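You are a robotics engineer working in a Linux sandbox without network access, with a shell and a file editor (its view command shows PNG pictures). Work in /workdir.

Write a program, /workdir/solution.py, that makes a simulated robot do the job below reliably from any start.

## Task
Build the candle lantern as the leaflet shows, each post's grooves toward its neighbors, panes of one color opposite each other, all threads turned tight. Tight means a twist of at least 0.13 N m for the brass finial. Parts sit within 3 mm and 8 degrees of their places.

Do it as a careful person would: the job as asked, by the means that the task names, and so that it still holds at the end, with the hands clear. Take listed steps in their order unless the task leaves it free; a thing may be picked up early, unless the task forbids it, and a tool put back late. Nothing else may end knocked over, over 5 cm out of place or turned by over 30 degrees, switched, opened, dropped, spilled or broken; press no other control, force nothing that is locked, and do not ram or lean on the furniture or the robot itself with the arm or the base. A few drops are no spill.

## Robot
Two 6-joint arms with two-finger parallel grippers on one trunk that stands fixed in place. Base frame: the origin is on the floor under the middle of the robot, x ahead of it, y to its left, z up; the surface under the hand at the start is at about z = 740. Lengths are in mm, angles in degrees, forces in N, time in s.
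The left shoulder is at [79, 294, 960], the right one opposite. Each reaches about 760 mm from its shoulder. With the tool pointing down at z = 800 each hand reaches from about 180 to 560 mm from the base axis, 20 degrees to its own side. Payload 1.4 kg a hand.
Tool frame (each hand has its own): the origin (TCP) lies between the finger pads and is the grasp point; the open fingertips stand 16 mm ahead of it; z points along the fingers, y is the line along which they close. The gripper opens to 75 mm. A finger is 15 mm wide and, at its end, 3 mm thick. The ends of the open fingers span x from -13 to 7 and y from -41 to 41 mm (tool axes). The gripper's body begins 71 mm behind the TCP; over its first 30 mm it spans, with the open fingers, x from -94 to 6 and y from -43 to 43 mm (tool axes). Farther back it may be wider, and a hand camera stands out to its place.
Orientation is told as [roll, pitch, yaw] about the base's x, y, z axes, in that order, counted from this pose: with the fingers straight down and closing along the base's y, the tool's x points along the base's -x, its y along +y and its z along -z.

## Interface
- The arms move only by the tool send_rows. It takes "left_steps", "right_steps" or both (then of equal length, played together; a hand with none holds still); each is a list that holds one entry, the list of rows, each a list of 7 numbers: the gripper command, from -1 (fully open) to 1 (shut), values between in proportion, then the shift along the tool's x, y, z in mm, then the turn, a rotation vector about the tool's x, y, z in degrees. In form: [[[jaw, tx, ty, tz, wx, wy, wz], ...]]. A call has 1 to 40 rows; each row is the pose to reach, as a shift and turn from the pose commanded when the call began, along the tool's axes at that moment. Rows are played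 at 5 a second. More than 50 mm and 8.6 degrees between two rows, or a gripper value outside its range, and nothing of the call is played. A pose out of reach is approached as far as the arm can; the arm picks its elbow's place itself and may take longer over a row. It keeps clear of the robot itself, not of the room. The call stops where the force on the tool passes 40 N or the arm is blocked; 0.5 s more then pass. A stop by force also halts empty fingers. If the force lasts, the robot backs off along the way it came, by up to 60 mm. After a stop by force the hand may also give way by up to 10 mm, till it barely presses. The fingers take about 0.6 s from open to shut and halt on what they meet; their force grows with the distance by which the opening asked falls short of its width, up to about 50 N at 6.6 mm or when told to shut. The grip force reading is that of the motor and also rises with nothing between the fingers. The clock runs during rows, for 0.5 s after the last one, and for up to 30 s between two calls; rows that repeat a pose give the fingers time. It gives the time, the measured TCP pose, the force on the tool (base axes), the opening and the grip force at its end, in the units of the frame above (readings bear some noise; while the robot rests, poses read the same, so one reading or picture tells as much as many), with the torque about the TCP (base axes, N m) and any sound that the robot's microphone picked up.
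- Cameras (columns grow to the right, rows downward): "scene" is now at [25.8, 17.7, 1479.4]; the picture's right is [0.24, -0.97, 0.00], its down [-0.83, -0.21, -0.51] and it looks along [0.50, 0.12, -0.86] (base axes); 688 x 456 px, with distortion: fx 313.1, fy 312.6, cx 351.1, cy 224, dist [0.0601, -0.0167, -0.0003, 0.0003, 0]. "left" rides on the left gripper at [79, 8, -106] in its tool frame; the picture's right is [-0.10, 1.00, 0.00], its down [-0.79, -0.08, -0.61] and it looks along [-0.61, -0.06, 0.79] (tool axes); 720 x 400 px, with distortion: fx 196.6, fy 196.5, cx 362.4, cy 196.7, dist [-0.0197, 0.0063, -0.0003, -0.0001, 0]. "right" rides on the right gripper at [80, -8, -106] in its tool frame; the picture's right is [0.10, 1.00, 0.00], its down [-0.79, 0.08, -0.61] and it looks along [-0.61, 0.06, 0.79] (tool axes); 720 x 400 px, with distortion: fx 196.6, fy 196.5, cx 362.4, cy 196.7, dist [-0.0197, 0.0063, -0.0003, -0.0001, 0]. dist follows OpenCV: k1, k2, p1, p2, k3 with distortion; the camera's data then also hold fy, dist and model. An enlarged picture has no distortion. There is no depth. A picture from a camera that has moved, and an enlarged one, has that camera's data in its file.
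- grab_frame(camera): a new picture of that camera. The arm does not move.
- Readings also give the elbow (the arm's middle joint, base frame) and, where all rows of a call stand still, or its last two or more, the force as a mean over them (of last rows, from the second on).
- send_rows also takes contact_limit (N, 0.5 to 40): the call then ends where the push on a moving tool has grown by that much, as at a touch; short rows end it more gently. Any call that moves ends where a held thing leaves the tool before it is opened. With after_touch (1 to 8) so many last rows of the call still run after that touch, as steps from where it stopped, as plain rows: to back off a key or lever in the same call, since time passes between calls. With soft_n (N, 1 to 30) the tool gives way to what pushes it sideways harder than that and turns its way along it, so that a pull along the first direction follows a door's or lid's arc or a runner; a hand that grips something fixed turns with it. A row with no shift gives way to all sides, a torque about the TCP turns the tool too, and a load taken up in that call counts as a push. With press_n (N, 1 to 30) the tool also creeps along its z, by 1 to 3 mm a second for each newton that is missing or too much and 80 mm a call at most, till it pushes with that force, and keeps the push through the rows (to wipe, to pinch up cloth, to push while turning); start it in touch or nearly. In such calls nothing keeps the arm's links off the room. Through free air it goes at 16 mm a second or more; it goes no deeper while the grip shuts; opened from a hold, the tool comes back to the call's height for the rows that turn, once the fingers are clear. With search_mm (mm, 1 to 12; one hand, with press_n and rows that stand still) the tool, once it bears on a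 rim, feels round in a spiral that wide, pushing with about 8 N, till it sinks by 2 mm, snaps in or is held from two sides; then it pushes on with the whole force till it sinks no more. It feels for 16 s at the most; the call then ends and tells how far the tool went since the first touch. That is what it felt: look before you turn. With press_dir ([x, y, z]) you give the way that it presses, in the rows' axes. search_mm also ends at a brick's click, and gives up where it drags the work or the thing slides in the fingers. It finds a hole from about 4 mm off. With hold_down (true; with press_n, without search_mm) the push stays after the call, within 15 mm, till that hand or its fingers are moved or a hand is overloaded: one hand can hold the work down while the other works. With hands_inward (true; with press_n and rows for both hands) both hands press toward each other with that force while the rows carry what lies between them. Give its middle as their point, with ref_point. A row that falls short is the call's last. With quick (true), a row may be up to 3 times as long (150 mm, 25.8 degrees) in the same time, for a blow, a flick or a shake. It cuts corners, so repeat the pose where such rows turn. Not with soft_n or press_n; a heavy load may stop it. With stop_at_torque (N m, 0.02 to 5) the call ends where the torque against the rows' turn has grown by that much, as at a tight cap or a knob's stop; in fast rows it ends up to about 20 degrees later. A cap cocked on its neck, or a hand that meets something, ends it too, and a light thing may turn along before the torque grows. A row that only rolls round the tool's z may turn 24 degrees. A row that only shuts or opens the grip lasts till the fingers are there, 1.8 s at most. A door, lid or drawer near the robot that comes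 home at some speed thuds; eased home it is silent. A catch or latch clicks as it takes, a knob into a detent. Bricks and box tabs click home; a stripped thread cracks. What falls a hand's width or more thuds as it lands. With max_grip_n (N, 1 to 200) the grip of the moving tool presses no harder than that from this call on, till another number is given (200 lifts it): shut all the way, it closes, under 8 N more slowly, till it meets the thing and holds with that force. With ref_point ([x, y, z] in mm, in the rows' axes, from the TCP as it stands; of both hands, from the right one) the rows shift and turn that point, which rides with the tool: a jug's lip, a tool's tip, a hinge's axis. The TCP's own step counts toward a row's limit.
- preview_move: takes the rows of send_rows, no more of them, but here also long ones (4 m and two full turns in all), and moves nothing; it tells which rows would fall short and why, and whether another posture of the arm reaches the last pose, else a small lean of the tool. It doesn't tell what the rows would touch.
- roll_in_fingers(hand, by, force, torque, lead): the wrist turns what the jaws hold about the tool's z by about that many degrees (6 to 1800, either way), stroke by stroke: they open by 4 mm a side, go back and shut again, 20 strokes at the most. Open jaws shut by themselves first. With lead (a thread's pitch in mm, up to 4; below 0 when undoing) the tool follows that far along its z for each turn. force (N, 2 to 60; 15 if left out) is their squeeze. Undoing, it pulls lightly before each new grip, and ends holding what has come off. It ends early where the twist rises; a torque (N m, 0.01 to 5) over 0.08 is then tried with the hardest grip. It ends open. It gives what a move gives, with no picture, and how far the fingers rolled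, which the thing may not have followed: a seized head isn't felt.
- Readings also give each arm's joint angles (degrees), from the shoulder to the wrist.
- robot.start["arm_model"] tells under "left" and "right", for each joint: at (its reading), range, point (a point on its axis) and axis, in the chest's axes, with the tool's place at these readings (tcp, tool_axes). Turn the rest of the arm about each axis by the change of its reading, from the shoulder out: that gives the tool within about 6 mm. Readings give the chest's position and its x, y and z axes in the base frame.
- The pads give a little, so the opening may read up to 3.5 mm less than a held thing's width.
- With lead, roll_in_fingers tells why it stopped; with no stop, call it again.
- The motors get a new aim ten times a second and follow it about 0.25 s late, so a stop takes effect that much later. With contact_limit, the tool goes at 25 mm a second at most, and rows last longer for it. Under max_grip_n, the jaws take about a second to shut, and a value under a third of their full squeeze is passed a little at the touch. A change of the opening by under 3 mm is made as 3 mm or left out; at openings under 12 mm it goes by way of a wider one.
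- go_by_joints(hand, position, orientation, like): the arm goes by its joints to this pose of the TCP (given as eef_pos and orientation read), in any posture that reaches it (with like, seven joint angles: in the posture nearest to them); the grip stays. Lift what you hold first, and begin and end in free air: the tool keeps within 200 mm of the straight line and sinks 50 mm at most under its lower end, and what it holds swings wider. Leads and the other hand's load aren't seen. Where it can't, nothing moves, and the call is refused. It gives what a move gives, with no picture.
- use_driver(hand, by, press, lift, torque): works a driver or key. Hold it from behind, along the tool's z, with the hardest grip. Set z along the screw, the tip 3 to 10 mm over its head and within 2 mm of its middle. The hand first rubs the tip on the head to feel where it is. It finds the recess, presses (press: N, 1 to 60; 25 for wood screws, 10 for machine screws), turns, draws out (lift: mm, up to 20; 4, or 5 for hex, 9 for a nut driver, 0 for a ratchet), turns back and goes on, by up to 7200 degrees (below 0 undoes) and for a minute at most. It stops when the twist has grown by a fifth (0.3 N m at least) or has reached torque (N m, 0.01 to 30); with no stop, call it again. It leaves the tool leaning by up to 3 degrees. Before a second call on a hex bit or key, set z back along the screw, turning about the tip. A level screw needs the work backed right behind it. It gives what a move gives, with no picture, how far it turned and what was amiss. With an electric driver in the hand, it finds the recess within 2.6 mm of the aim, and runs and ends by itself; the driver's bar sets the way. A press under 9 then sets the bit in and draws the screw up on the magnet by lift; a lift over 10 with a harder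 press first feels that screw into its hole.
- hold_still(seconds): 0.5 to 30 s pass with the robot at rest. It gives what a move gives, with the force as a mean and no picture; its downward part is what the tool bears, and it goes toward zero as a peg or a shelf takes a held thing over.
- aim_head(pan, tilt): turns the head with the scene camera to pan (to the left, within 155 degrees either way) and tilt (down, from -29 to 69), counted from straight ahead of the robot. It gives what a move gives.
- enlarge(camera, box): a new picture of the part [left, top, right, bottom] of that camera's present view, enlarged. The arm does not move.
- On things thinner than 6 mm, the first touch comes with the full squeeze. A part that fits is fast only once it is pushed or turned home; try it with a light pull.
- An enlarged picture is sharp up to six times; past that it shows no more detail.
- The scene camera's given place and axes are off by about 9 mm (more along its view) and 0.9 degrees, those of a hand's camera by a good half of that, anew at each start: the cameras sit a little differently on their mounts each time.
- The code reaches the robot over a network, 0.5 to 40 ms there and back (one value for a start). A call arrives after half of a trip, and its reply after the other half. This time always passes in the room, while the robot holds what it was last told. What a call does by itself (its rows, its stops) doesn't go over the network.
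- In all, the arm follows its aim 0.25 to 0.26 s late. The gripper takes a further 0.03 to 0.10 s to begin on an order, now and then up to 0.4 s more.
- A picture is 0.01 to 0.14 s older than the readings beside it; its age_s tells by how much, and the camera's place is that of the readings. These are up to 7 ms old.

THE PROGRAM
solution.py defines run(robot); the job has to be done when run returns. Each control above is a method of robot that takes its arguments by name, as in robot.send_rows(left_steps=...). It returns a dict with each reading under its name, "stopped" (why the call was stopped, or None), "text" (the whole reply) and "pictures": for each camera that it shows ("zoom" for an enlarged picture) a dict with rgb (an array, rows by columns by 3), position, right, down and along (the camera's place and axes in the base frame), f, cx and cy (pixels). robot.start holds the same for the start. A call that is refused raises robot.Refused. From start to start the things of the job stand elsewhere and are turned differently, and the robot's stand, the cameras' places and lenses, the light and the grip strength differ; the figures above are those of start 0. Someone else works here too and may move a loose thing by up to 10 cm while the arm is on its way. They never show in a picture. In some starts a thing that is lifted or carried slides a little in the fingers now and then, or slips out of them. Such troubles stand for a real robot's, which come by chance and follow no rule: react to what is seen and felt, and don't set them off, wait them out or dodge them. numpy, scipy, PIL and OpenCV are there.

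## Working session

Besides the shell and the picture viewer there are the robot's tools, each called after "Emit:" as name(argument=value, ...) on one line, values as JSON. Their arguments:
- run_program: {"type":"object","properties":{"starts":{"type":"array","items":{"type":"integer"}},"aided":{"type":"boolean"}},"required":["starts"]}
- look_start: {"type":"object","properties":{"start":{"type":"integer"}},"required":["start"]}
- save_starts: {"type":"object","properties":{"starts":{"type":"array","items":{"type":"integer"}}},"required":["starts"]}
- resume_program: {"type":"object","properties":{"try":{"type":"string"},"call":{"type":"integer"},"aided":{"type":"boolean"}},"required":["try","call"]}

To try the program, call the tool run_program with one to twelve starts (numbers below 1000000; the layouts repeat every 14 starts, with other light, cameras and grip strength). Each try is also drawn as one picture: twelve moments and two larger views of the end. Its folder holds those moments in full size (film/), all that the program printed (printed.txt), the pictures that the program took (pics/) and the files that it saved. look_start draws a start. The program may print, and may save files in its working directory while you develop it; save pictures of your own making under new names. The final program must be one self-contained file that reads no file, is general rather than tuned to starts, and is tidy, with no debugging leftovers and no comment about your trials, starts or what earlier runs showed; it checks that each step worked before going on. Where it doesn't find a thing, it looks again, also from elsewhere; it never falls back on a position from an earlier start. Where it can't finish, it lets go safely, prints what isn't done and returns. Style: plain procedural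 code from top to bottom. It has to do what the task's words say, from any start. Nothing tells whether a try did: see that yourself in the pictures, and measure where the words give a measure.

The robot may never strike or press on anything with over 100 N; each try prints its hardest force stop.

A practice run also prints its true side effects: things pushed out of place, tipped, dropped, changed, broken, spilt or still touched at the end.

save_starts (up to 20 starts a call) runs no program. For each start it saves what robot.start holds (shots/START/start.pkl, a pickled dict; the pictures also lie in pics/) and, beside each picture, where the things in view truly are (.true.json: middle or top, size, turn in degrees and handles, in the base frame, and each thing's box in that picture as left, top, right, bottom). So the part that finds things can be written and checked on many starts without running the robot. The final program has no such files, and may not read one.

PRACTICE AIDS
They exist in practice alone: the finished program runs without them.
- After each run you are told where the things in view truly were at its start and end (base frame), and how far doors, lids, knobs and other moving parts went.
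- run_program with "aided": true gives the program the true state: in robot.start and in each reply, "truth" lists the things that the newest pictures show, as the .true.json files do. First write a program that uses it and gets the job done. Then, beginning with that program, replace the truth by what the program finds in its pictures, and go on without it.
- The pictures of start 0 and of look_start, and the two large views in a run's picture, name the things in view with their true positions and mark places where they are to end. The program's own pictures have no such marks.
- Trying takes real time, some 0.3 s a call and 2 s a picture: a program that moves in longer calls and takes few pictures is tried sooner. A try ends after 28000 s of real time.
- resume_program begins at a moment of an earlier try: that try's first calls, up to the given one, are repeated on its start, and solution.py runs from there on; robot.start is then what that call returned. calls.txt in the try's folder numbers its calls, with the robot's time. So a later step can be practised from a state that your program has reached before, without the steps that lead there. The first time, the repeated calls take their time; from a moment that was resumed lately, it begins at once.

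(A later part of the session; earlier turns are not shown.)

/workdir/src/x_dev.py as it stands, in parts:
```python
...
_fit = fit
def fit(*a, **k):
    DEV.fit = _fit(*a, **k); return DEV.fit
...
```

```bash
cd /workdir; grep -A60 CRASH runs/048_start103/trace.txt | head -90; cat src/x_dev.py
```

```text
 228  299s CRASH Traceback (most recent call last):
  File "solution.py", line 3013, in run
    try: _run(robot)
         ~~~~^^^^^^^
  File "solution.py", line 2906, in run
    persist(step, *arguments)
    ~~~~~~~^^^^^^^^^^^^^^^^^^
  File "solution.py", line 2950, in g
    r = f(*a, **k)
  File "solution.py", line 3064, in persist
    try: _persist(step, *a)
         ~~~~~~~~^^^^^^^^^^
  File "solution.py", line 2875, in persist
    if not (finish_carrying() or tidy_up() or step(*arguments)):
                                              ~~~~^^^^^^^^^^^^
  File "solution.py", line 2768, in fit_posts
    if not move_best(loose, targets(base, vacant(SEATS['post'], posts)[:, None] @ QUARTERS, ENTRY['post'], (0, 3, 4, 3))):
           ~~~~~~~~~^^^^^^^^^^^^^^^^^^^^^^^^^^^^^^^^^^^^^^^^^^^^^^^^^^^^^^^^^^^^^^^^^^^^^^^^^^^^^^^^^^^^^^^^^^^^^^^^^^^^^
  File "solution.py", line 2632, in move_best
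    carry(body, goal, plan)
    ~~~~~^^^^^^^^^^^^^^^^^^
  File "solution.py", line 2950, in g
    r = f(*a, **k)
  File "solution.py", line 3073, in carry
    _carry(*a)
    ~~~~~~^^^^
  File "solution.py", line 2195, in carry
    arm.tries, level = 0, take(body, plan)
                          ~~~~^^^^^^^^^^^^
  File "solution.py", line 2950, in g
    r = f(*a, **k)
  File "solution.py", line 3058, in take
    DROP.at = None; r = _take(body, plan)
                        ~~~~~^^^^^^^^^^^^
  File "solution.py", line 2079, in take
    pictures = look(hand, body)
  File "solution.py", line 2951, in g
    if after: say('  ' + name, *after(r, *a, **k))
                                ~~~~~^^^^^^^^^^^^
  File "solution.py", line 2960, in dev_look
    for b in {id(x): x for x in (load, subject and lineage(subject)[-1], subject) if x}.values(): o.append('%s %.2f/%d' % (b.name, res.share[b.name], res.count[b.name]))
                                                                                                                                   ~~~~~~~~~^^^^^^^^
KeyError: 'holder'

 228  299s END real 364 cpu 34 MB 246


# ---- dev hooks
import pickle, time, os
cv2.setNumThreads(1)
np.set_printoptions(precision=1, suppress=True, linewidth=200)
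LOG = []; STATES = {}; DEV = Record(calls=0, t0=time.time(), pics=[], out=None)
def say(*a):
    if DEV.out: DEV.out.write('%4d %4.0fs ' % (DEV.calls, world.reply['clock']) + ' '.join(map(str, a)) + '\n'); DEV.out.flush()
def state():
    return pickle.dumps(dict(bodies={n: (b.kind, b.local, b.parent and b.parent.name, {k: v for k, v in vars(b).items() if k not in ('hints', 'name', 'kind', 'local', 'parent', 'shape')}) for n, b in world.bodies.items()},
        arms={h: {k: (vars(v) if k == 'errors' else v) for k, v in vars(a).items() if k not in ('body', 'grip')} for h, a in world.arms.items()},
        lenses={c: vars(l) for c, l in world.lenses.items()}, reply={a: v for a, v in world.reply.items() if a not in ('pictures', 'text', 'truth')},
        rest={k: v for k, v in vars(world).items() if k not in ('bodies', 'arms', 'lenses', 'reply', 'robot', 'last', 'note', 'truth')}))
def restore(s):
    s = pickle.loads(s); world.bodies = {}; vars(world).update(s['rest']); world.reply = s['reply']; world.lenses = {c: Record(**l) for c, l in s['lenses'].items()}
    for n, (k, T, p, x) in s['bodies'].items(): vars(add_body(n, k, T)).update(x)
    for n, (k, T, p, x) in s['bodies'].items(): world.bodies[n].parent = p and world.bodies[p]
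    world.arms = {h: Record(**dict(a, errors=Record(**a['errors'])), body=world.bodies[h + ' hand'], grip=world.bodies[h + ' grip']) for h, a in s['arms'].items()}
    note_readings()
_command = command
def command(name, **k):
    r = _command(name, **k); DEV.calls += 1
    if DEV.calls > getattr(DEV, 'last_call', 1e9): raise KeyError('enough')
    if 'truth' in r:
        fresh = r['truth']; world.truth = fresh + [t for t in getattr(world, 'truth', []) if DEV.calls - t.get('call', 0) < 6 and all(t['centre'] != u['centre'] for u in fresh)]
        for t in fresh: t['call'] = DEV.calls
    if name == 'enlarge':
        p = r['pictures']['zoom']; DEV.pics.append(dict({a: p[a] for a in ('f', 'cx', 'cy', 'position', 'right', 'down', 'along')}, cam=k['camera'], rgb=cv2.imencode('.jpg', p['rgb'], [1, 93])[1]))
    else:
        snd = [l for l in r['text'].splitlines() if not l.startswith(('left_', 'right_', 'clock', 'chest', 'head', 'stopped')) and 'joints allow' not in l]
        if r['stopped'] or snd: say('   STOP', (r['stopped'] or '').split('(')[0][8:] + 'touch' if 'as was asked' in (r['stopped'] or '') else r['stopped'], snd or '', *[world.arms[h].force for h in SIDE if h + '_steps' in k])
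    return r
def traced(name, before=None, after=None, keep=False):
    f = globals()[name]
    def g(*a, **k):
        if before: say(name, *before(*a, **k))
        st, n, calls = keep and state(), len(DEV.pics), DEV.calls
        try:
            r = f(*a, **k)
            if after: say('  ' + name, *after(r, *a, **k))
            return r
        except Trouble as t:
            say('  ' + name, 'TROUBLE', t); raise
        finally:
            if keep: LOG.append(dict(f=name, call=calls, args=[getattr(x, 'name', x if isinstance(x, str) else None) for x in a], state=st, pics=DEV.pics[n:], after=state()))
    globals()[name] = g
def dev_look(r, hand, subject):
    res = DEV.fit; arm = world.arms[hand]; load = load_of(hand); o = [hand[0], 'n%d' % len(r)]
    for b in {id(x): x for x in (load, subject and lineage(subject)[-1], subject) if x}.values(): o.append('%s %.2f/%d' % (b.name, res.share[b.name], res.count[b.name]))
    o += ['drift %.1f/%.1f' % tuple(length(to_six(inverse(tool_at0(hand)) @ hand_pose(hand)).reshape(2, 3))), 'off %.1f' % length(read_pose(hand)[:3, 3] - arm.aim[:3, 3])]
    if load: o += ['slide', to_six(arm.grip.local)]
    if load and getattr(DEV, 'goal', None): o += ['miss', miss_of(load, DEV.goal[0].parent, DEV.goal[1])]
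    elif subject: o += ['at', to_six(subject.local)]
    return o
_fit = fit
def fit(*a, **k):
    DEV.fit = _fit(*a, **k); return DEV.fit
def tool_at0(hand): return arm_errors(hand, world.arms[hand].errors.values).root @ chain(hand, world.arms[hand].joints)[0]
def dev_carry(body, goal, plan):
    DEV.goal = (goal, plan.target); STATES[DEV.calls] = state()
    return body.name, plan.hand, 'tilt %.0f cost %.1f' % (np.degrees(np.arccos(np.clip(-plan.grasp[2, 2], -1, 1))), plan.cost), 'to', to_six(plan.target), 'real %d' % (time.time() - DEV.t0)
def dev_start():
    DEV.out = open('trace.txt', 'w')
    traced('look', None, dev_look, True); traced('carry', dev_carry); traced('regroup', lambda s: (s and s.name, STATES.__setitem__(DEV.calls, state()) or ''))
    traced('find', None, lambda r, p, b: (b.name, spot(b), '%.2f' % DEV.fit.overall)); traced('watch', None, lambda r, h, p, a, q=None, ignore=(): (h, 'dist %.0f along %.2f' % (length(spot(world.bodies[h]) - p.mean(0)), abs(a @ (spot(world.bodies[h]) - p.mean(0))) / length(spot(world.bodies[h]) - p.mean(0))))); traced('resurvey', None, None, True)
    traced('feel_way', None, lambda r, h, T, s, l: ('left %.1f' % r, world.arms[h].force)); traced('take', None, lambda r, b, p: ('width', world.arms[p.hand].opening))
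    traced('calibrate', None, lambda r, h: (world.arms[h].errors.values,)); traced('travel'); traced('felt_twist', None, lambda r, h, n: ('%.2f' % r, 'grip', world.reply[h + '_finger_force'])); traced('screw_down', lambda f: (f.name, STATES.__setitem__(DEV.calls, state()) or '')); traced('seek_from_above', lambda l: ([b.name for b in l],)); hunt_hooks()
    traced('persist', lambda step, *a: (step.__name__, STATES.__setitem__(DEV.calls, state()) or ''))
    for n, a in globals().get('MORE', {}).items(): traced(n, *a)
TRUTH = {}
def pack(p): return dict(cam=p.camera.name, f=p.f, cx=p.centre[0], cy=p.centre[1], rgb=cv2.imencode('.jpg', np.clip(p.rgb, 0, 255).astype(np.uint8), [1, 93])[1])
def true_near(body):
    key = {'candle': 'pillar', 'post': 'grooved', 'finial': 'finial'}.get(body.kind, body.kind)
    c = [t for t in getattr(world, 'truth', []) if key in t['name'] and 'holder' not in t['name'] and (key != 'cup' or 'pillar' not in t['name'])]
    m = middle_of(body.kind, where(body)) if found(body) else None
    c = [t for t in c if t['tilt'] > 4] or c if m is None else sorted(c, key=lambda t: length(m - t['centre']))[:1]
    return [(t['centre'], t['yaw'], t['tilt']) for t in c]
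def hunt_hooks():
    global recognise, find_lost, likeliest
    r0, f0, l0 = recognise, find_lost, likeliest
    def likeliest(pictures, body, *a):
        DEV.guesses = g = l0(pictures, body, *a)
        say('   likeliest', body.name, len(pictures), g.scores.round(2).tolist(), *[np.append(middle_of(body.kind, T), lean_of(T)).round() for T in g.poses[:3]]); return g
    def recognise(pictures, body, T, least):
        e = dict(f='recognise', call=DEV.calls, body=body.name, T=T, state=state(), pics=[pack(p) for p in pictures], truth=getattr(world, 'truth', None)); LOG.append(e)
        r = r0(pictures, body, T, least); e['after'] = state()
        say('  recognise', body.name, r, *([middle_of(body.kind, where(body)), 'lean %.0f' % lean_of(where(body)), 'fallen' * int(body.fallen), body.parent and body.parent.name, 'score %.2f' % DEV.guesses.score(where(body))] if r else []), 'TRUE', true_near(body)); return r
    def find_lost(picture, lost):
        LOG.append(dict(f='find_lost', call=DEV.calls, lost=[b.name for b in lost], state=state(), pics=[pack(picture)], truth=getattr(world, 'truth', None)))
        say('  find_lost', picture.camera.name, [(b.name, true_near(b)) for b in lost if not found(b)]); f0(picture, lost)
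def dump():
    STATES[DEV.calls] = state()
    pickle.dump(dict(log=LOG, states=STATES), open('log.pkl', 'wb')); import resource; say('END real %d cpu %d MB %d' % (time.time() - DEV.t0, time.process_time(), resource.getrusage(0).ru_maxrss // 1024))
_astray = astray
def astray(hand, aim, give):
    r = _astray(hand, aim, give)
    if r: say('   ASTRAY', to_six(inverse(aim) @ read_pose(hand)), solve_joints(hand, aim), world.arms[hand].readings, [l for l in world.reply['text'].splitlines() if not l.startswith(('left_', 'right_', 'clock', 'chest', 'head'))])
    return r
_run = run
def run(robot):
    dev_start()
    try: _run(robot)
    except Exception as e:
        import traceback; say('CRASH', traceback.format_exc()); print('CRASH', repr(e)[:200])
    finally: dump()
def from_truth(t):
    g = lambda n: [x for x in t if n in x['name']]
    at = lambda x, z=0: upright([x['centre'][0], x['centre'][1], TABLE + z], x['yaw'])
    for n in ('base', 'frame', 'cup', 'pillar'):
        for x in g(n): add_body(n.replace('pillar', 'candle'), n.replace('pillar', 'candle'), at(x))
    for i, x in enumerate(g('finial')): add_body('finial %d' % i, 'finial', at(x))
    for n, par, z in (('grooved', 'holder', 12), ('pane', 'rack', 8)):
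        if not g(n): continue
        p = add_body(par, par, upright([*np.mean([x['centre'] for x in g(n)], 0)[:2], TABLE], g(n)[0]['yaw']))
        for i, x in enumerate(g(n)):
            k = 'post' if n == 'grooved' else x['name']
            b = add_body('%s %d' % (k, i), k, at(x, z)); attach(b, p)
            if z == 8: y = min(SLOTS, key=lambda y: abs(y - b.local[1, 3])); b.local = pose((0, y, 8), about([1, 0, 0], -2.2 * np.sign(b.local[1, 3] - y)))
def draw(picture, bodies=None, scale=1, pixels=4):
    im = cv2.resize(np.clip(picture.rgb, 0, 255).astype(np.uint8), None, fx=scale, fy=scale, interpolation=cv2.INTER_CUBIC); faces = blockers(picture)
    for b in bodies or things():
        seen, n = edges_in(picture, b, faces, pixels)
        for x, y in np.round((project(picture, seen) + .5) * scale - .5).astype(int): im[y, x] = (0, 255, 255) if 'teal' not in b.kind else (255, 0, 0)
    return im
def shot(name, points, cams=('left', 'right', 'scene'), pad=16):
    for c in cams:
        if c == 'scene' or in_view(c, hand_pose(c), points).any():
            cv2.imwrite('shot_%s_%s.jpg' % (name, c), draw(snap(c, points, pad), standing())[..., ::-1])
def truth_of(key): return [(t['centre'], t['yaw'], t['tilt']) for t in getattr(world, 'truth', []) if key in t['name']]
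def pl(b): return np.append(middle_of(b.kind, where(b)), [np.degrees(np.angle(as_numbers(where(b))[1] ** 2)) / 2, lean_of(where(b))]) if found(b) else None
MORE = dict(push=(lambda b, p, m: (b.name, p.hand, 'cost %.1f' % p.cost, pl(b), '->', middle_of(b.kind, m @ where(b)), 'turn %.0f' % yaw_of(m), STATES.__setitem__(DEV.calls, state()) or ''), lambda r, b, p, m: (pl(b), true_near(b))),
            tip_up=(lambda p, q: (q.hand, 'cost %.1f' % q.cost, misfit(q, *as_numbers(where(p))), STATES.__setitem__(DEV.calls, state()) or ''), lambda r, p, q: (pl(p), true_near(p))),
            touch_down=(None, lambda r, *a: ('%.1f' % r,)), nudge=(lambda b: (b.name, pl(b)), lambda r, b: (r,)))
```

```bash
cd /workdir; python3 - <<'E'
import re
s=open('src/x_dev.py').read()
s=s.replace("""def fit(*a, **k):
    DEV.fit = _fit(*a, **k); return DEV.fit""","""def fit(*a, **k):
    r = _fit(*a, **k)
    if not getattr(DEV, 'quiet', 0): DEV.fit = r
    return r
_sound_height = sound_height
def sound_height(*a, **k):
    DEV.quiet = 1
    try: return _sound_height(*a, **k)
    finally: DEV.quiet = 0""")
s=s.replace("(b.name, res.share[b.name], res.count[b.name])","(b.name, res.share.get(b.name, -1), res.count.get(b.name, -1))")
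open('src/x_dev.py','w').write(s)
E
cat src/p8_act.py; cat src/e_drop.py
```

```text
# ---------------------------------------------------------------- taking and placing

# How far a load may have slid in the fingers: across them, toward a finger and downward, and its turns about these ways.
SLIDE = np.array([1, .6, 3, 1, 2, 1])


def leeway(body, unsure):
    """How far a body may lie from where the model has it."""
    turn = 1e-3 if body.kind in ROUND else 1.5
    if lies_flat(body):
        return np.array([3, 1e-3, 3, 1e-3, 2, 1e-3])
    if body.fallen:
        return np.repeat((1.5, 2), 3)
    if body.parent is None:
        return on_table(3, turn)
    if body.parent.kind == 'rack':
        return np.array([1, .3, 1e-3, 1.5, .1, .2])
    return on_table(1, 2 * turn, 3, 1) if unsure else on_table(.3, turn, .3, .2)


def sound_height(pictures, post):
    """The long edges of a post fit at any height, so this tries whether its ends lie lower."""
    start, local, tries = where(post), post.local, []
    for drop in (0, 5, 10, 15):
        put(post, raised(start, -drop))
        support = fit(pictures, [post], {post.name: on_table(.3, .3, 2, .2)}, (3, 2, 1.2)).support[2]
        tries.append((support, post.local) if drop else (support + .25, local))
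    post.local = max(tries, key=lambda pair: pair[0])[1]


def look(hand, subject):
    """Fits the hands, the load and a thing on the table to new pictures of all cameras that face them."""
    arm, load = world.arms[hand], load_of(hand)
    settle(hand)
    check_hold(hand)
    held, root = family(arm.body)[1:], subject and lineage(subject)[-1]
    fixed = family(root) if root else []
    points = corners_of(held + fixed)
    hands = [h for h in SIDE if h == hand or in_view(h, hand_pose(h), skin_points(held + fixed)).mean() > .08]
    pictures = [snap(h, points, 16) for h in hands] + [snap('scene', points, 6)]
    freedom = {**{h + ' hand': np.repeat((1, .25), 3) for h in hands}, **{b.name: leeway(b, b is subject) for b in fixed}}
    if load:
        T = where(load)
        put(arm.grip, upright(hand_pose(hand)[:3, 3], bearing(hand_pose(hand)[:3, 1]) - 90))
        put(load, T)
        freedom[arm.grip.name] = SLIDE
    before = {name: world.bodies[name].local for name in freedom}
    for doubt in (1, 2.5, 4):
        if root and doubt > 1:
            search(pictures, fixed, root, leeway(root, True) * doubt, 5, 400)
            if subject is not root:
                search(pictures, [subject], subject, leeway(subject, True) * doubt / 2, 4, 300)
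        if load:
            fit(pictures, fixed, freedom, (6, 4))
            search(pictures, held, arm.grip, SLIDE * doubt * (.5, .6, .9, .6, .8, .6), 5, 400)
        result = fit(pictures, fixed + held, freedom, (6, 4, 3, 2, 1.5, 1.2))
        missing = [b for b in (load, root, subject) if b and (result.share[b.name] < .5 if result.count[b.name] >= 12 else b is not root or b is subject)]
        if not missing:
            for h in hands:
                errors = world.arms[h].errors
                errors.root = hand_pose(h) @ inverse(before[h + ' hand']) @ errors.root
            for post in [b for b in (load, subject) if b and b.kind == 'post' and not b.fallen]:
                sound_height(pictures, post)
            return pictures
        for name, local in before.items():
            world.bodies[name].local = local
    raise Trouble('the %s is not where it was' % missing[0].name, missing[0])


def check_hold(hand):
    """Notices a load that has left the fingers."""
    load = load_of(hand)
    if load and world.arms[hand].opening < HANDLING[load.kind].width - 4.2:
        lose(load)
        load.dropped = True
        raise Trouble('the %s slipped out of the fingers' % load.name)


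def feel_way(hand, T, step, limit):
    """Moves the tool straight to T, or until something is in the way. Gives the distance that is left."""
    left = length(hand_pose(hand)[:3, 3] - T[:3, 3])
    while glide(hand, T, step, contact_limit=limit):
        check_hold(hand)
        before, left = left, length(hand_pose(hand)[:3, 3] - T[:3, 3])
        if before - left < 3 or left < 5:
            return left
    return 0.


def slide_to(hand, T, step=15.):
    stopped = glide(hand, T, step)
    check_hold(hand)
    if stopped:
        raise Trouble('the %s arm was stopped: %s' % (hand, stopped))


def reach_down(hand, body, T, hover):
    """Lowers the open fingers from this height over the grasp T to either side of a body."""
    slide_to(hand, withdrawn(T, hover - 5))
    if feel_way(hand, withdrawn(T, 5), 5, 6) > 3 or feel_way(hand, T, 1.5, 4) > 3.5:
        raise Trouble('something is in the way of the fingers at the %s' % body.name, body)


def pinch(hand, body, force=None):
    set_jaws(hand, 0, 1, max_grip_n=force or HANDLING[body.kind].force)
    rest()
    if not -4.2 < world.arms[hand].opening - HANDLING[body.kind].width < 2.5:
        raise Trouble('the fingers did not get the %s' % body.name, body)


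def take(body, plan):
    """Grips a body. Gives the level to which the hand has to rise with it."""
    hand, body.local = plan.hand, body.local @ plan.twin
    pick = plan.grasp @ plan.skew
    hover = hover_height(body, where(body) @ pick, host_of(body))
    park(OTHER[hand])
    set_jaws(hand, plan.opening)
    travel(hand, joints_for(hand, withdrawn(where(body) @ pick, hover)))
    pictures = look(hand, body)
    if body.kind == 'post' and body.last is not None and not body.fallen and face_grooves(pictures, body):
        raise Trouble('the %s faces another way' % body.name)
    reach_down(hand, body, where(body) @ pick, hover)
    pinch(hand, body)
    put(body, hand_pose(hand) @ plan.skew @ inverse(hand_pose(hand)) @ where(body))
    attach(body, world.arms[hand].grip)
    return aim_of(hand)[2, 3] + max(lift_height(body), hover)


def draw_out(hand, stand, height=40):
    """Sets the load upright and draws it out of the rack or the holder. If that comes along, both are set back."""
    load, place = load_of(hand), stand.local
    start = upright(spot(load), yaw_of(where(load))) @ grasp_of(hand)
    slide_to(hand, start, 3)
    slide_to(hand, raised(start, height), 6)
    rest()
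    pictures, scores = [snap(camera, corners_of([stand]), 20) for camera in (hand, 'scene')], []
    for lift in (0, height):
        stand.local = raised(place, lift)
        scores.append(search(pictures, [stand], stand, on_table(2, 1, 1 + lift / 10, .2 + lift / 12), 5))
    stand.local = place
    say("draw_out", np.round(scores, 2).tolist())
    if scores[1] > scores[0]:
        if feel_way(hand, start, 3, 5) < 6:
            release(hand, stand)
        raise Trouble('the %s came along with the %s' % (stand.name, load.name))


def release(hand, parent):
    body = load_of(hand)
    set_jaws(hand, HANDLING[body.kind].opening, 2)
    attach(body, parent)
    body.fallen, body.dropped = body.fallen and parent is None, False
    if parent is None and not body.fallen:
        body.local = upright((*spot(body)[:2], TABLE), yaw_of(where(body)))


def miss_of(body, parent, target):
    """How far a body lies from its target: shift and turn in the target's frame."""
    miss = inverse(in_room(parent, target)) @ where(body)
    return to_six(miss @ upright(yaw=-yaw_of(miss)) if body.kind in ROUND else miss)


def over(hand, goal, target, height):
    """The pose of the hand in which its load is this high over its target."""
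    return raised(in_room(goal.parent, target), height) @ grasp_of(hand)


def line_up(hand, goal, target):
    """Brings the load to just above its place, until the pictures show it in line."""
    body = load_of(hand)
    for _ in range(4):
        slide_to(hand, over(hand, goal, target, max(miss_of(body, goal.parent, target)[2] - 1, goal.entry + 5)), 5)
        feel_way(hand, over(hand, goal, target, goal.entry + 5), 4, 4)
        look(hand, goal.parent)
        if length(miss_of(body, goal.parent, target)[:2]) < 1:
            break


def lead_in(hand, goal, target, hover):
    """With the other hand watching, lines the load up with its place and feels it in."""
    body, path = load_of(hand), over(hand, goal, target, np.linspace(0, hover, 4))
    mouth = apply(raised(in_room(goal.parent, target), goal.entry - 20), prism(body.shape.box[:4, :2] * .5, 0, 50))
    watch(OTHER[hand], mouth, path[0, :3, 1], joints_for(hand, path))
    look(hand, goal.parent)
    if hover > goal.entry + 40:
        slide_to(hand, over(hand, goal, target, hover - 4), 5)
        feel_way(hand, over(hand, goal, target, goal.entry + 14), 8, 6)
        look(hand, goal.parent)
    for attempt in range(8):
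        line_up(hand, goal, target)
        aside = pose(np.append(world.random.normal(0, .25 * min(attempt, 4), 2), 0))
        feel_way(hand, aside @ over(hand, goal, target, goal.entry + 2.5), 3, 3)
        feel_way(hand, aside @ over(hand, goal, target, max(goal.entry - 8, -1)), 1.5, 3)
        look(hand, goal.parent)
        miss = miss_of(body, goal.parent, target)
        if miss[2] < goal.entry - 2.2 and length(miss[:2]) < 3:
            return
        slide_to(hand, raised(aim_of(hand), 6), 5)
    raise Trouble('the %s does not go in' % body.name)


def seat(hand, goal, target):
    """Lowers the load until it stands. Where it sticks on the way, it is eased and set straight."""
    body = load_of(hand)
    for _ in range(4):
        height = miss_of(body, goal.parent, target)[2]
        if height < 12 or feel_way(hand, over(hand, goal, target, 10), 5, 8) < 5 or goal.parent is None:
            feel_way(hand, over(hand, goal, target, -2.5), 1.5, 4)
            return
        slide_to(hand, raised(aim_of(hand), 3), 3)
        look(hand, goal.parent)
        slide_to(hand, over(hand, goal, target, miss_of(body, goal.parent, target)[2]), 3)
    raise Trouble('the %s sticks' % body.name)


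def shift_directly(hand, goal, target):
    """Lifts the load a little, if at all, and moves it straight to its place."""
    start, grasp = where(load_of(hand)), grasp_of(hand)
    end = in_room(goal.parent, target)
    way = np.concatenate([between(start, raised(start, goal.entry), 3), raised(between(start, end, 8, 5), goal.entry)])
    stopped = play(hand, joints_for(hand, way @ grasp))
    check_hold(hand)
    if stopped:
        raise Trouble('the %s arm was stopped: %s' % (hand, stopped))
    if goal.entry:
        look(hand, goal.parent)
        seat(hand, goal, target)


def carry(body, goal, plan):
    """Takes a body, unless it is in a hand already, brings it to its target and looks at the result."""
    hand, target, arm, stand = plan.hand, plan.target, world.arms[plan.hand], body.parent
    arm.goal, level = goal, 0
    if not holder_of(body):
        arm.tries, level = 0, take(body, plan)
    if stand and stand.kind in ('rack', 'holder'):
        draw_out(hand, stand)
    if goal.direct:
        shift_directly(hand, goal, target)
    else:
        slide_to(hand, raised(aim_of(hand), max(level - aim_of(hand)[2, 3], 0)), 6)
        hover = approach_height(body, in_room(goal.parent, target), grasp_of(hand), goal.parent)
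        travel(hand, joints_for(hand, over(hand, goal, target, hover)))
        if goal.entry:
            lead_in(hand, goal, target, hover)
        seat(hand, goal, target)
    release(hand, goal.parent)
    slide_to(hand, withdrawn(aim_of(hand), hover_height(body, hand_pose(hand), goal.parent)), 10)
    if not body.fallen:
        look(hand, body)
        return
    lose(body)
    if not inspect(body, body.last):
        raise Trouble('the %s is not where it was set down' % body.name)


def way_out(hand):
    """Joint angles that lift the hand straight up until it and its load are free, and whether the arm reaches so far."""
    load, heights = load_of(hand), np.arange(1, 220, 6.)
    least = max(lift_height(load) if load else 0, TABLE + 150 - hand_pose(hand)[2, 3])
    joints = joints_for(hand, raised(hand_pose(hand), heights))
    joints = joints[:np.append(slack(hand, joints) < -4, True).argmax()]
    if len(joints) == 0:
        return joints, True
    gaps = clearance(hand, joints, loaded_bulk(hand), surroundings(hand), 14)
    merits = np.minimum(gaps, 14) + np.minimum(heights[:len(joints)], least) / 10
    return joints[:merits.argmax() + 1], gaps[merits.argmax()] > 3


def back_out(hand):
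    """Frees the hand. A load that it cannot lift clear is left where it is; that one is given back."""
    arm, load = world.arms[hand], load_of(hand)
    joints, free = way_out(hand)
    left = load if load and (arm.goal.direct or not free) else None
    if left:
        release(hand, arm.goal.parent)
        joints, _ = way_out(hand)
    elif not load and arm.jaw > .99:
        set_jaws(hand, min(arm.opening + 16, 75), 2)
    if len(joints) > 1:
        play(hand, joints, contact_limit=15)
    return left


def regroup(suspect):
    """After trouble: frees and lifts the hands and looks over the table again."""
    for hand in SIDE:
        try:
            check_hold(hand)
        except Trouble as trouble:
            print(trouble)
        suspect = back_out(hand) or suspect
    resurvey(suspect)


# practice: let go of loads at random moments
DROP = Record(at=None, rng=None, limit=5200, count=0, most=4, chance={'cup': .1, 'candle': .1, 'post': .1, 'pink pane': .3, 'teal pane': .3, 'frame': .3, 'finial': .2})
_play = play
def play(hand, joints, give=10., **options):
    load = load_of(hand)
    if load and DROP.at is not None and not np.isnan(joints).any():
        n, DROP.at = DROP.at, DROP.at - len(joints)
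        if n < len(joints):
            if n > 0 and _play(hand, joints[:n], give, **options): return 'stopped'
            DROP.at = None; say('DROP', load.name, spot(load)); set_jaws(hand, HANDLING[load.kind].width + 9, 2); set_jaws(hand, 0, 1); rest(); return 'the held thing left the tool'
    return _play(hand, joints, give, **options)
_take = take
def take(body, plan):
    DROP.at = None; r = _take(body, plan)
    if DROP.count < DROP.most and DROP.rng.uniform() < DROP.chance.get(body.kind, 0) and body.last is None and not world.arms[plan.hand].goal.direct:
        DROP.count += 1; DROP.at = int(DROP.rng.uniform(6, 34))
    return r
_persist = persist
def persist(step, *a):
    try: _persist(step, *a)
    except Trouble as t: say('GAVE UP', t); raise
_regroup = regroup
def regroup(s):
    if time.time() - DEV.t0 > DROP.limit: raise KeyError('time')
    _regroup(s)
_carry = carry
def carry(*a):
    if time.time() - DEV.t0 > DROP.limit: raise KeyError('time')
    _carry(*a)
_begin = begin
def begin(robot):
    _begin(robot); seed = int(abs(sum(robot.start['left_eef_pos']) + 3 * sum(robot.start['right_eef_pos'])) * 10); DROP.rng = np.random.default_rng(seed)
    STEPS.pop()
```

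```bash
cd /workdir; cat src/p9_job.py; wc -l src/p*.py
```

```text
# ---------------------------------------------------------------- the job

SITE_MIDDLE = np.array([335., 0, TABLE])
TWINS = {'post': QUARTERS[:1], 'frame': QUARTERS, 'pink pane': QUARTERS[::2], 'teal pane': QUARTERS[::2],
         'cup': ANY_TURN, 'candle': ANY_TURN, 'finial': ANY_TURN}


def need(body):
    if not found(body):
        raise Trouble('the %s is not in sight' % body.name)
    return body


def move_best(bodies, goal):
    """Carries the one of these bodies to the goal for which that is easiest. Gives whether there was a way."""
    plans = [(choose(need(body), goal), body) for body in bodies]
    plans = [(plan, body) for plan, body in plans if plan]
    if plans:
        plan, body = min(plans, key=lambda pair: pair[0].cost)
        carry(body, goal, plan)
    return bool(plans)


def footprint(body, T):
    outline = line_points(rim(body.shape.box[:4, :2], 0), 12)[0]
    return apply(T, np.vstack([outline, outline * .5]))


def free_places(body, lane):
    """Some free places on the table within easy reach, clear of the lantern's site and of a lane, and their costs."""
    radius = body.shape.radius
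    places = WORK_AREA[(room_on_table(WORK_AREA) > radius + 25) & (np.abs(distance_to_arms(WORK_AREA) - 370) < 130)]
    places = places[(np.abs(places - world.site)[:, :2].max(1) > 115 + radius) & (np.abs(places[:, 1]) < 470) & (places[:, 0] > 230)]
    room = floor_points([body]).query(places[:, :2])[0] - radius
    costs = length(places - spot(body)) / 300 + np.maximum(70 - room, 0) / 20 + (np.abs(places[:, 1]) < 130) * (places[:, 0] > world.site[0])
    costs += 2 * (np.abs(places - world.site)[:, :2] < (85 + radius, 215 + radius)).all(1) * (places[:, 1] * spot(world.bodies['rack'])[1] > 0)
    costs[(room < 12) | (cKDTree(lane).query(places)[0] < 85 + radius)] = np.inf
    best = []
    while len(best) < 10 and np.isfinite(costs).any():
        best.append((*places[costs.argmin()], costs.min()))
        costs[length(places - best[-1][:3]) < 40] = np.inf
    best = np.reshape(best, (-1, 4))
    return best[:, :3], best[:, 3]


def set_aside(body, lane=NOWHERE[None, :3, 3]):
    """Stands a body on a free part of the table, or a pane in the rack. Gives whether there was a way.

    A fallen part may be let go at a lean from which it rights itself, or else be laid on its side for another grip.
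    """
    if body.kind in PANES:
        rack = need(world.bodies['rack'])
        return move_best([body], targets(rack, vacant(SLOT_SEATS, family(rack)[1:])[:, None] @ QUARTERS[::2], RACK_TOP - RACK_FLOOR))
    places, costs = free_places(body, lane)
    leans = RIGHTING[body.kind].leans if body.fallen else ()
    ways = (LEFT, -LEFT) if body.kind in ROUND else (LEFT, -LEFT, AHEAD, -AHEAD)
    attitudes = np.array([np.eye(3)] + [about(way, lean) for lean in leans for way in ways])
    turns = about(UP, yaw_of(where(body)) + ALL_ROUND[::2])[:, None] @ attitudes
    poses = pose(places[:, None, None], turns) @ pose(-body.shape.middle)
    poses = raised(poses, TABLE - (poses[..., 2, :3] @ np.vstack(body.shape.solids).T).min(-1) - poses[..., 2, 3])
    outward = unit((places - [min(map(shoulder, SIDE), key=lambda s: length(s - p)) for p in places]) * (1, 1, 0))
    awkward = np.maximum((poses[..., :3, 2] * outward[:, None, None]).sum(-1), 0)
    return len(places) and move_best([body], targets(None, poses, costs=costs[:, None, None] + lean_of(poses) / 15 + 2 * awkward * (lean_of(poses) > 60)))


def insist(done, text, *bodies):
    if not done:
        raise Trouble('there is no way to ' + text % tuple(b.name for b in bodies), *bodies[:1])


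def choose_site():
    """A place for the base that both arms reach well and where few things have to make room."""
    base = world.bodies['base']
    sites = SITE_MIDDLE + np.stack(np.meshgrid(np.arange(-35, 90, 10), np.arange(-80, 81, 10), 0), -1).reshape(-1, 3)
    costs = (length(sites - SITE_MIDDLE) / 70) ** 2 + 100. * (room_on_table(footprint(base, pose(sites))).min(-1) < 12)
    for body in things():
        if body.parent is None and found(body) and body is not base:
            gap = site_gap(body, sites)
            if body.kind in ROUND + ('frame',):
                costs += 1.5 * (gap < 30)
            else:
                costs += 100. * (gap < 15) + (np.maximum(110 - gap, 0) / 50) ** 2
    return sites[costs.argmin()]


def site_gap(body, sites):
    return np.abs(footprint(body, where(body)) - sites[..., None, :])[..., :2].max(-1).min(-1) - 70


def stand_base():
    """Brings the base to where both arms reach it, square to the robot."""
    base = need(world.bodies['base'])
    if length(spot(base) - world.site) < 25 and abs(wrap(yaw_of(where(base)), 90)) < 7:
        return False
    for body in things(*ROUND, 'frame'):
        if found(body) and body.parent is None and site_gap(body, world.site) < 25:
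            insist(set_aside(body), 'set the %s aside', body)
            return True
    insist(move_best([base], targets(None, pose(world.site) @ QUARTERS)), 'move the %s', base)
    return True


def in_lantern(*kinds):
    return [b for b in things(*kinds) if b.parent is world.bodies['base']]


def seated(body, seat):
    """Whether a part sits in this seat. One that has fallen into it has to be taken up and set down properly."""
    miss = miss_of(body, world.bodies['base'], seat @ TWINS[body.kind][np.abs(wrap(yaw_of(inverse(seat @ TWINS[body.kind]) @ body.local))).argmin()])
    sunk = 8 * (body.kind == 'finial')
    near = length(miss[:2]) < 2.6 and -2.2 - sunk < miss[2] < 2.2 and length(miss[3:5]) < 5 and abs(miss[5]) < 6
    return near and not body.dropped


def in_place(kind, seats):
    return [b for b in in_lantern(kind) if any(seated(b, seat) for seat in seats)]


def vacant(seats, parts):
    return np.array([seat for seat in seats if all(length(b.local[:2, 3] - seat[:2, 3]) > 30 for b in parts)]).reshape(-1, 4, 4)


def fit_parts(kind, seats=None):
    """Sets the next part of this kind into one of the seats."""
    base, seats = need(world.bodies['base']), SEATS[kind] if seats is None else seats
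    right = in_place(kind, seats)
    if len(right) == len(things(kind)):
        return False
    loose = [need(b) for b in things(kind) if not any(b is r for r in right)]
    loose = [b for b in loose if b.parent is base or b.fallen] or loose
    if not move_best(loose, targets(base, vacant(seats, right)[:, None] @ TWINS[kind], ENTRY[kind])):
        bring_nearer(loose[0])
    return True


def bring_nearer(body):
    if body.parent is world.bodies['rack']:
        drag_rack()
    else:
        insist(set_aside(body) or lies_flat(body) and raise_pane(body) or body.parent is None and nudge(body), 'reach the %s', body)


def fit_posts():
    """Puts the next post on a rod, or turns one that is on its rod until its grooves face its neighbours."""
    base, posts = need(world.bodies['base']), in_lantern('post')
    for post in posts:
        seat = SEATS['post'][length(SEATS['post'][:, :2, 3] - post.local[:2, 3]).argmin()]
        if not seated(post, seat):
            turns = np.array([0.] if abs(wrap(yaw_of(seat) - yaw_of(post.local))) < 135 else [0., 90, -90])
            insist(move_best([post], targets(base, seat @ upright(yaw=turns), 8, 2. * (turns != 0), True)), 'turn the %s', post)
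            return True
    loose = [need(b) for b in things('post') if b.parent is not base]
    if not loose:
        resurvey()
        return len(in_place('post', SEATS['post'])) < 4
    if not move_best(loose, targets(base, vacant(SEATS['post'], posts)[:, None] @ QUARTERS, ENTRY['post'], (0, 3, 4, 3))):
        bring_nearer(loose[0])
    return True


def fit_panes(kind):
    """Panes of one colour go opposite each other."""
    sides = SEATS[kind]
    for pane in in_lantern(*PANES)[:1]:
        side = length(sides[:, :2, 3] - pane.local[:2, 3]).argmin()
        sides = sides[(side + (pane.kind != kind)) % 2::2]
    return fit_parts(kind, sides)


def rack_goal(ends, costs):
    """Those of the poses to which the rack can be dragged straight without touching anything."""
    rack = world.bodies['rack']
    ways = where(rack) @ from_six(to_six(inverse(where(rack)) @ ends)[:, None] * np.linspace(.2, 1, 5)[:, None])
    points = footprint(rack, ways)
    gaps = floor_points([rack]).query(points[..., :2], distance_upper_bound=50)[0].min(-1)
    free = (gaps > np.linspace(4, 14, 5)).all(-1) & (room_on_table(points).min((1, 2)) > 5)
    best = np.argsort(np.where(free, costs, np.inf))[:min(free.sum(), 40)]
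    return targets(None, ends[best], 0, costs[best], True)


def drag_rack():
    """Drags the rack just so far that its panes are within reach."""
    rack = world.bodies['rack']
    if world.rack_home is None:
        world.rack_home = where(rack)
    moves = world.random.uniform(-1, 1, (3000, 3)) * (300, 300, 65) * world.random.uniform(.15, 1, (3000, 1))
    ends = upright(spot(rack) + moves * (1, 1, 0), yaw_of(where(rack)) + moves[:, 2])
    costs, tilts = length(moves * (1, 1, 2)) / 100, np.array([0, 15, 30, 40, 50])
    grasps = pinches([(0, 0, PANE_HEIGHT - 12)], (0, 180), tilts, 0)
    for pane in family(rack)[1:]:
        picks = ends[:, None] @ pane.local @ grasps
        picks = np.stack([picks, raised(picks, 45)], -3)
        costs += np.min([(strain(hand, picks) + np.repeat(tilts, 2) / 100).min(-1) for hand in SIDE], 0) / 2
    insist(move_best([rack], rack_goal(ends[np.isfinite(costs)], costs[np.isfinite(costs)])), 'draw the %s nearer', rack)


def return_rack():
    if world.rack_home is None:
        return False
    rack = need(world.bodies['rack'])
    miss = miss_of(rack, None, world.rack_home)
    if length(miss[:2]) < 32 and abs(miss[5]) < 16:
        return False
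    moves = world.random.uniform(-1, 1, (200, 3)) * (16, 16, 9)
    ends = world.rack_home @ upright(moves * (1, 1, 0), moves[:, 2])
    insist(move_best([rack], rack_goal(ends, length(moves) / 30)), 'push the %s back', rack)
    return True


def tighten_finials():
    loose = [finial for finial in in_lantern('finial') if not finial.tight]
    if loose:
        screw_down(loose[0])
    return bool(loose)


def prepare():
    first_survey()
    world.rack_home = None
    for hand in SIDE:
        calibrate(hand)
    resurvey()
    world.site = choose_site()


STEPS = [('stand the base within reach', stand_base),
         ('set the cup into the recess', fit_parts, 'cup'),
         ('stand the candle in the cup', fit_parts, 'candle'),
         ('slide the posts onto the rods', fit_posts),
         ('slide in the pink panes', fit_panes, 'pink pane'),
         ('slide in the teal panes', fit_panes, 'teal pane'),
         ('put the rack back', return_rack),
         ('lay on the top frame', fit_parts, 'frame'),
         ('put on the finials', fit_parts, 'finial'),
         ('turn the finials tight', tighten_finials)]


def finish_carrying():
    """Brings a load that is still in a hand to its goal. One that keeps giving trouble is set down and inspected."""
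    for hand, arm in world.arms.items():
        load = load_of(hand)
        if load:
            arm.tries += 1
            if arm.tries > 2 or not move_best([load], arm.goal):
                load.fallen = load.kind in RESTING
                insist(set_aside(load), 'set the %s down', load)
            return True
    return False


def tidy_up():
    """Stands a fallen part up again. Panes are picked up when their turn comes."""
    return any(set_aside(body) or nudge(body) for body in standing() if body.fallen and body.kind not in PANES)


def persist(step, *arguments):
    """Repeats a step until it has nothing left to do. A step gives True when it has acted."""
    troubles, suspects = 0, []
    for _ in range(50):
        try:
            if suspects:
                regroup(suspects.pop())
            if not (finish_carrying() or tidy_up() or step(*arguments)):
                return
        except Trouble as trouble:
            troubles, suspects = troubles + 1, [trouble.suspect]
            if troubles > 11:
                raise
            print('Trying again:', trouble)
    raise Trouble('the step does not come to an end')


def clear_hands():
    """Puts down what the hands still hold and swings them aside."""
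    for hand in SIDE:
        for action in (back_out, put_down, park):
            try:
                action(hand)
            except Trouble as trouble:
                print('The %s hand:' % hand, trouble)


def put_down(hand):
    if load_of(hand):
        set_aside(load_of(hand))


def run(robot):
    begin(robot)
    undone = [text for text, *_ in STEPS]
    try:
        prepare()
        for _, step, *arguments in STEPS:
            persist(step, *arguments)
            undone.pop(0)
    except Trouble as trouble:
        print('Giving up: %s. Not done: %s.' % (trouble, '; '.join(undone)))
    clear_hands()
   229 src/p1_kin.py
   251 src/p2_shapes.py
   295 src/p3_move.py
   319 src/p4_see.py
   267 src/p5_find.py
    92 src/p6_cal.py
   304 src/p6z_hunt.py
   203 src/p7_plan.py
   295 src/p8_act.py
    99 src/p8x_push.py
   168 src/p8y_pane.py
    90 src/p8z_turn.py
   298 src/p9_job.py
     7 src/plan_view.py
  2917 total
```

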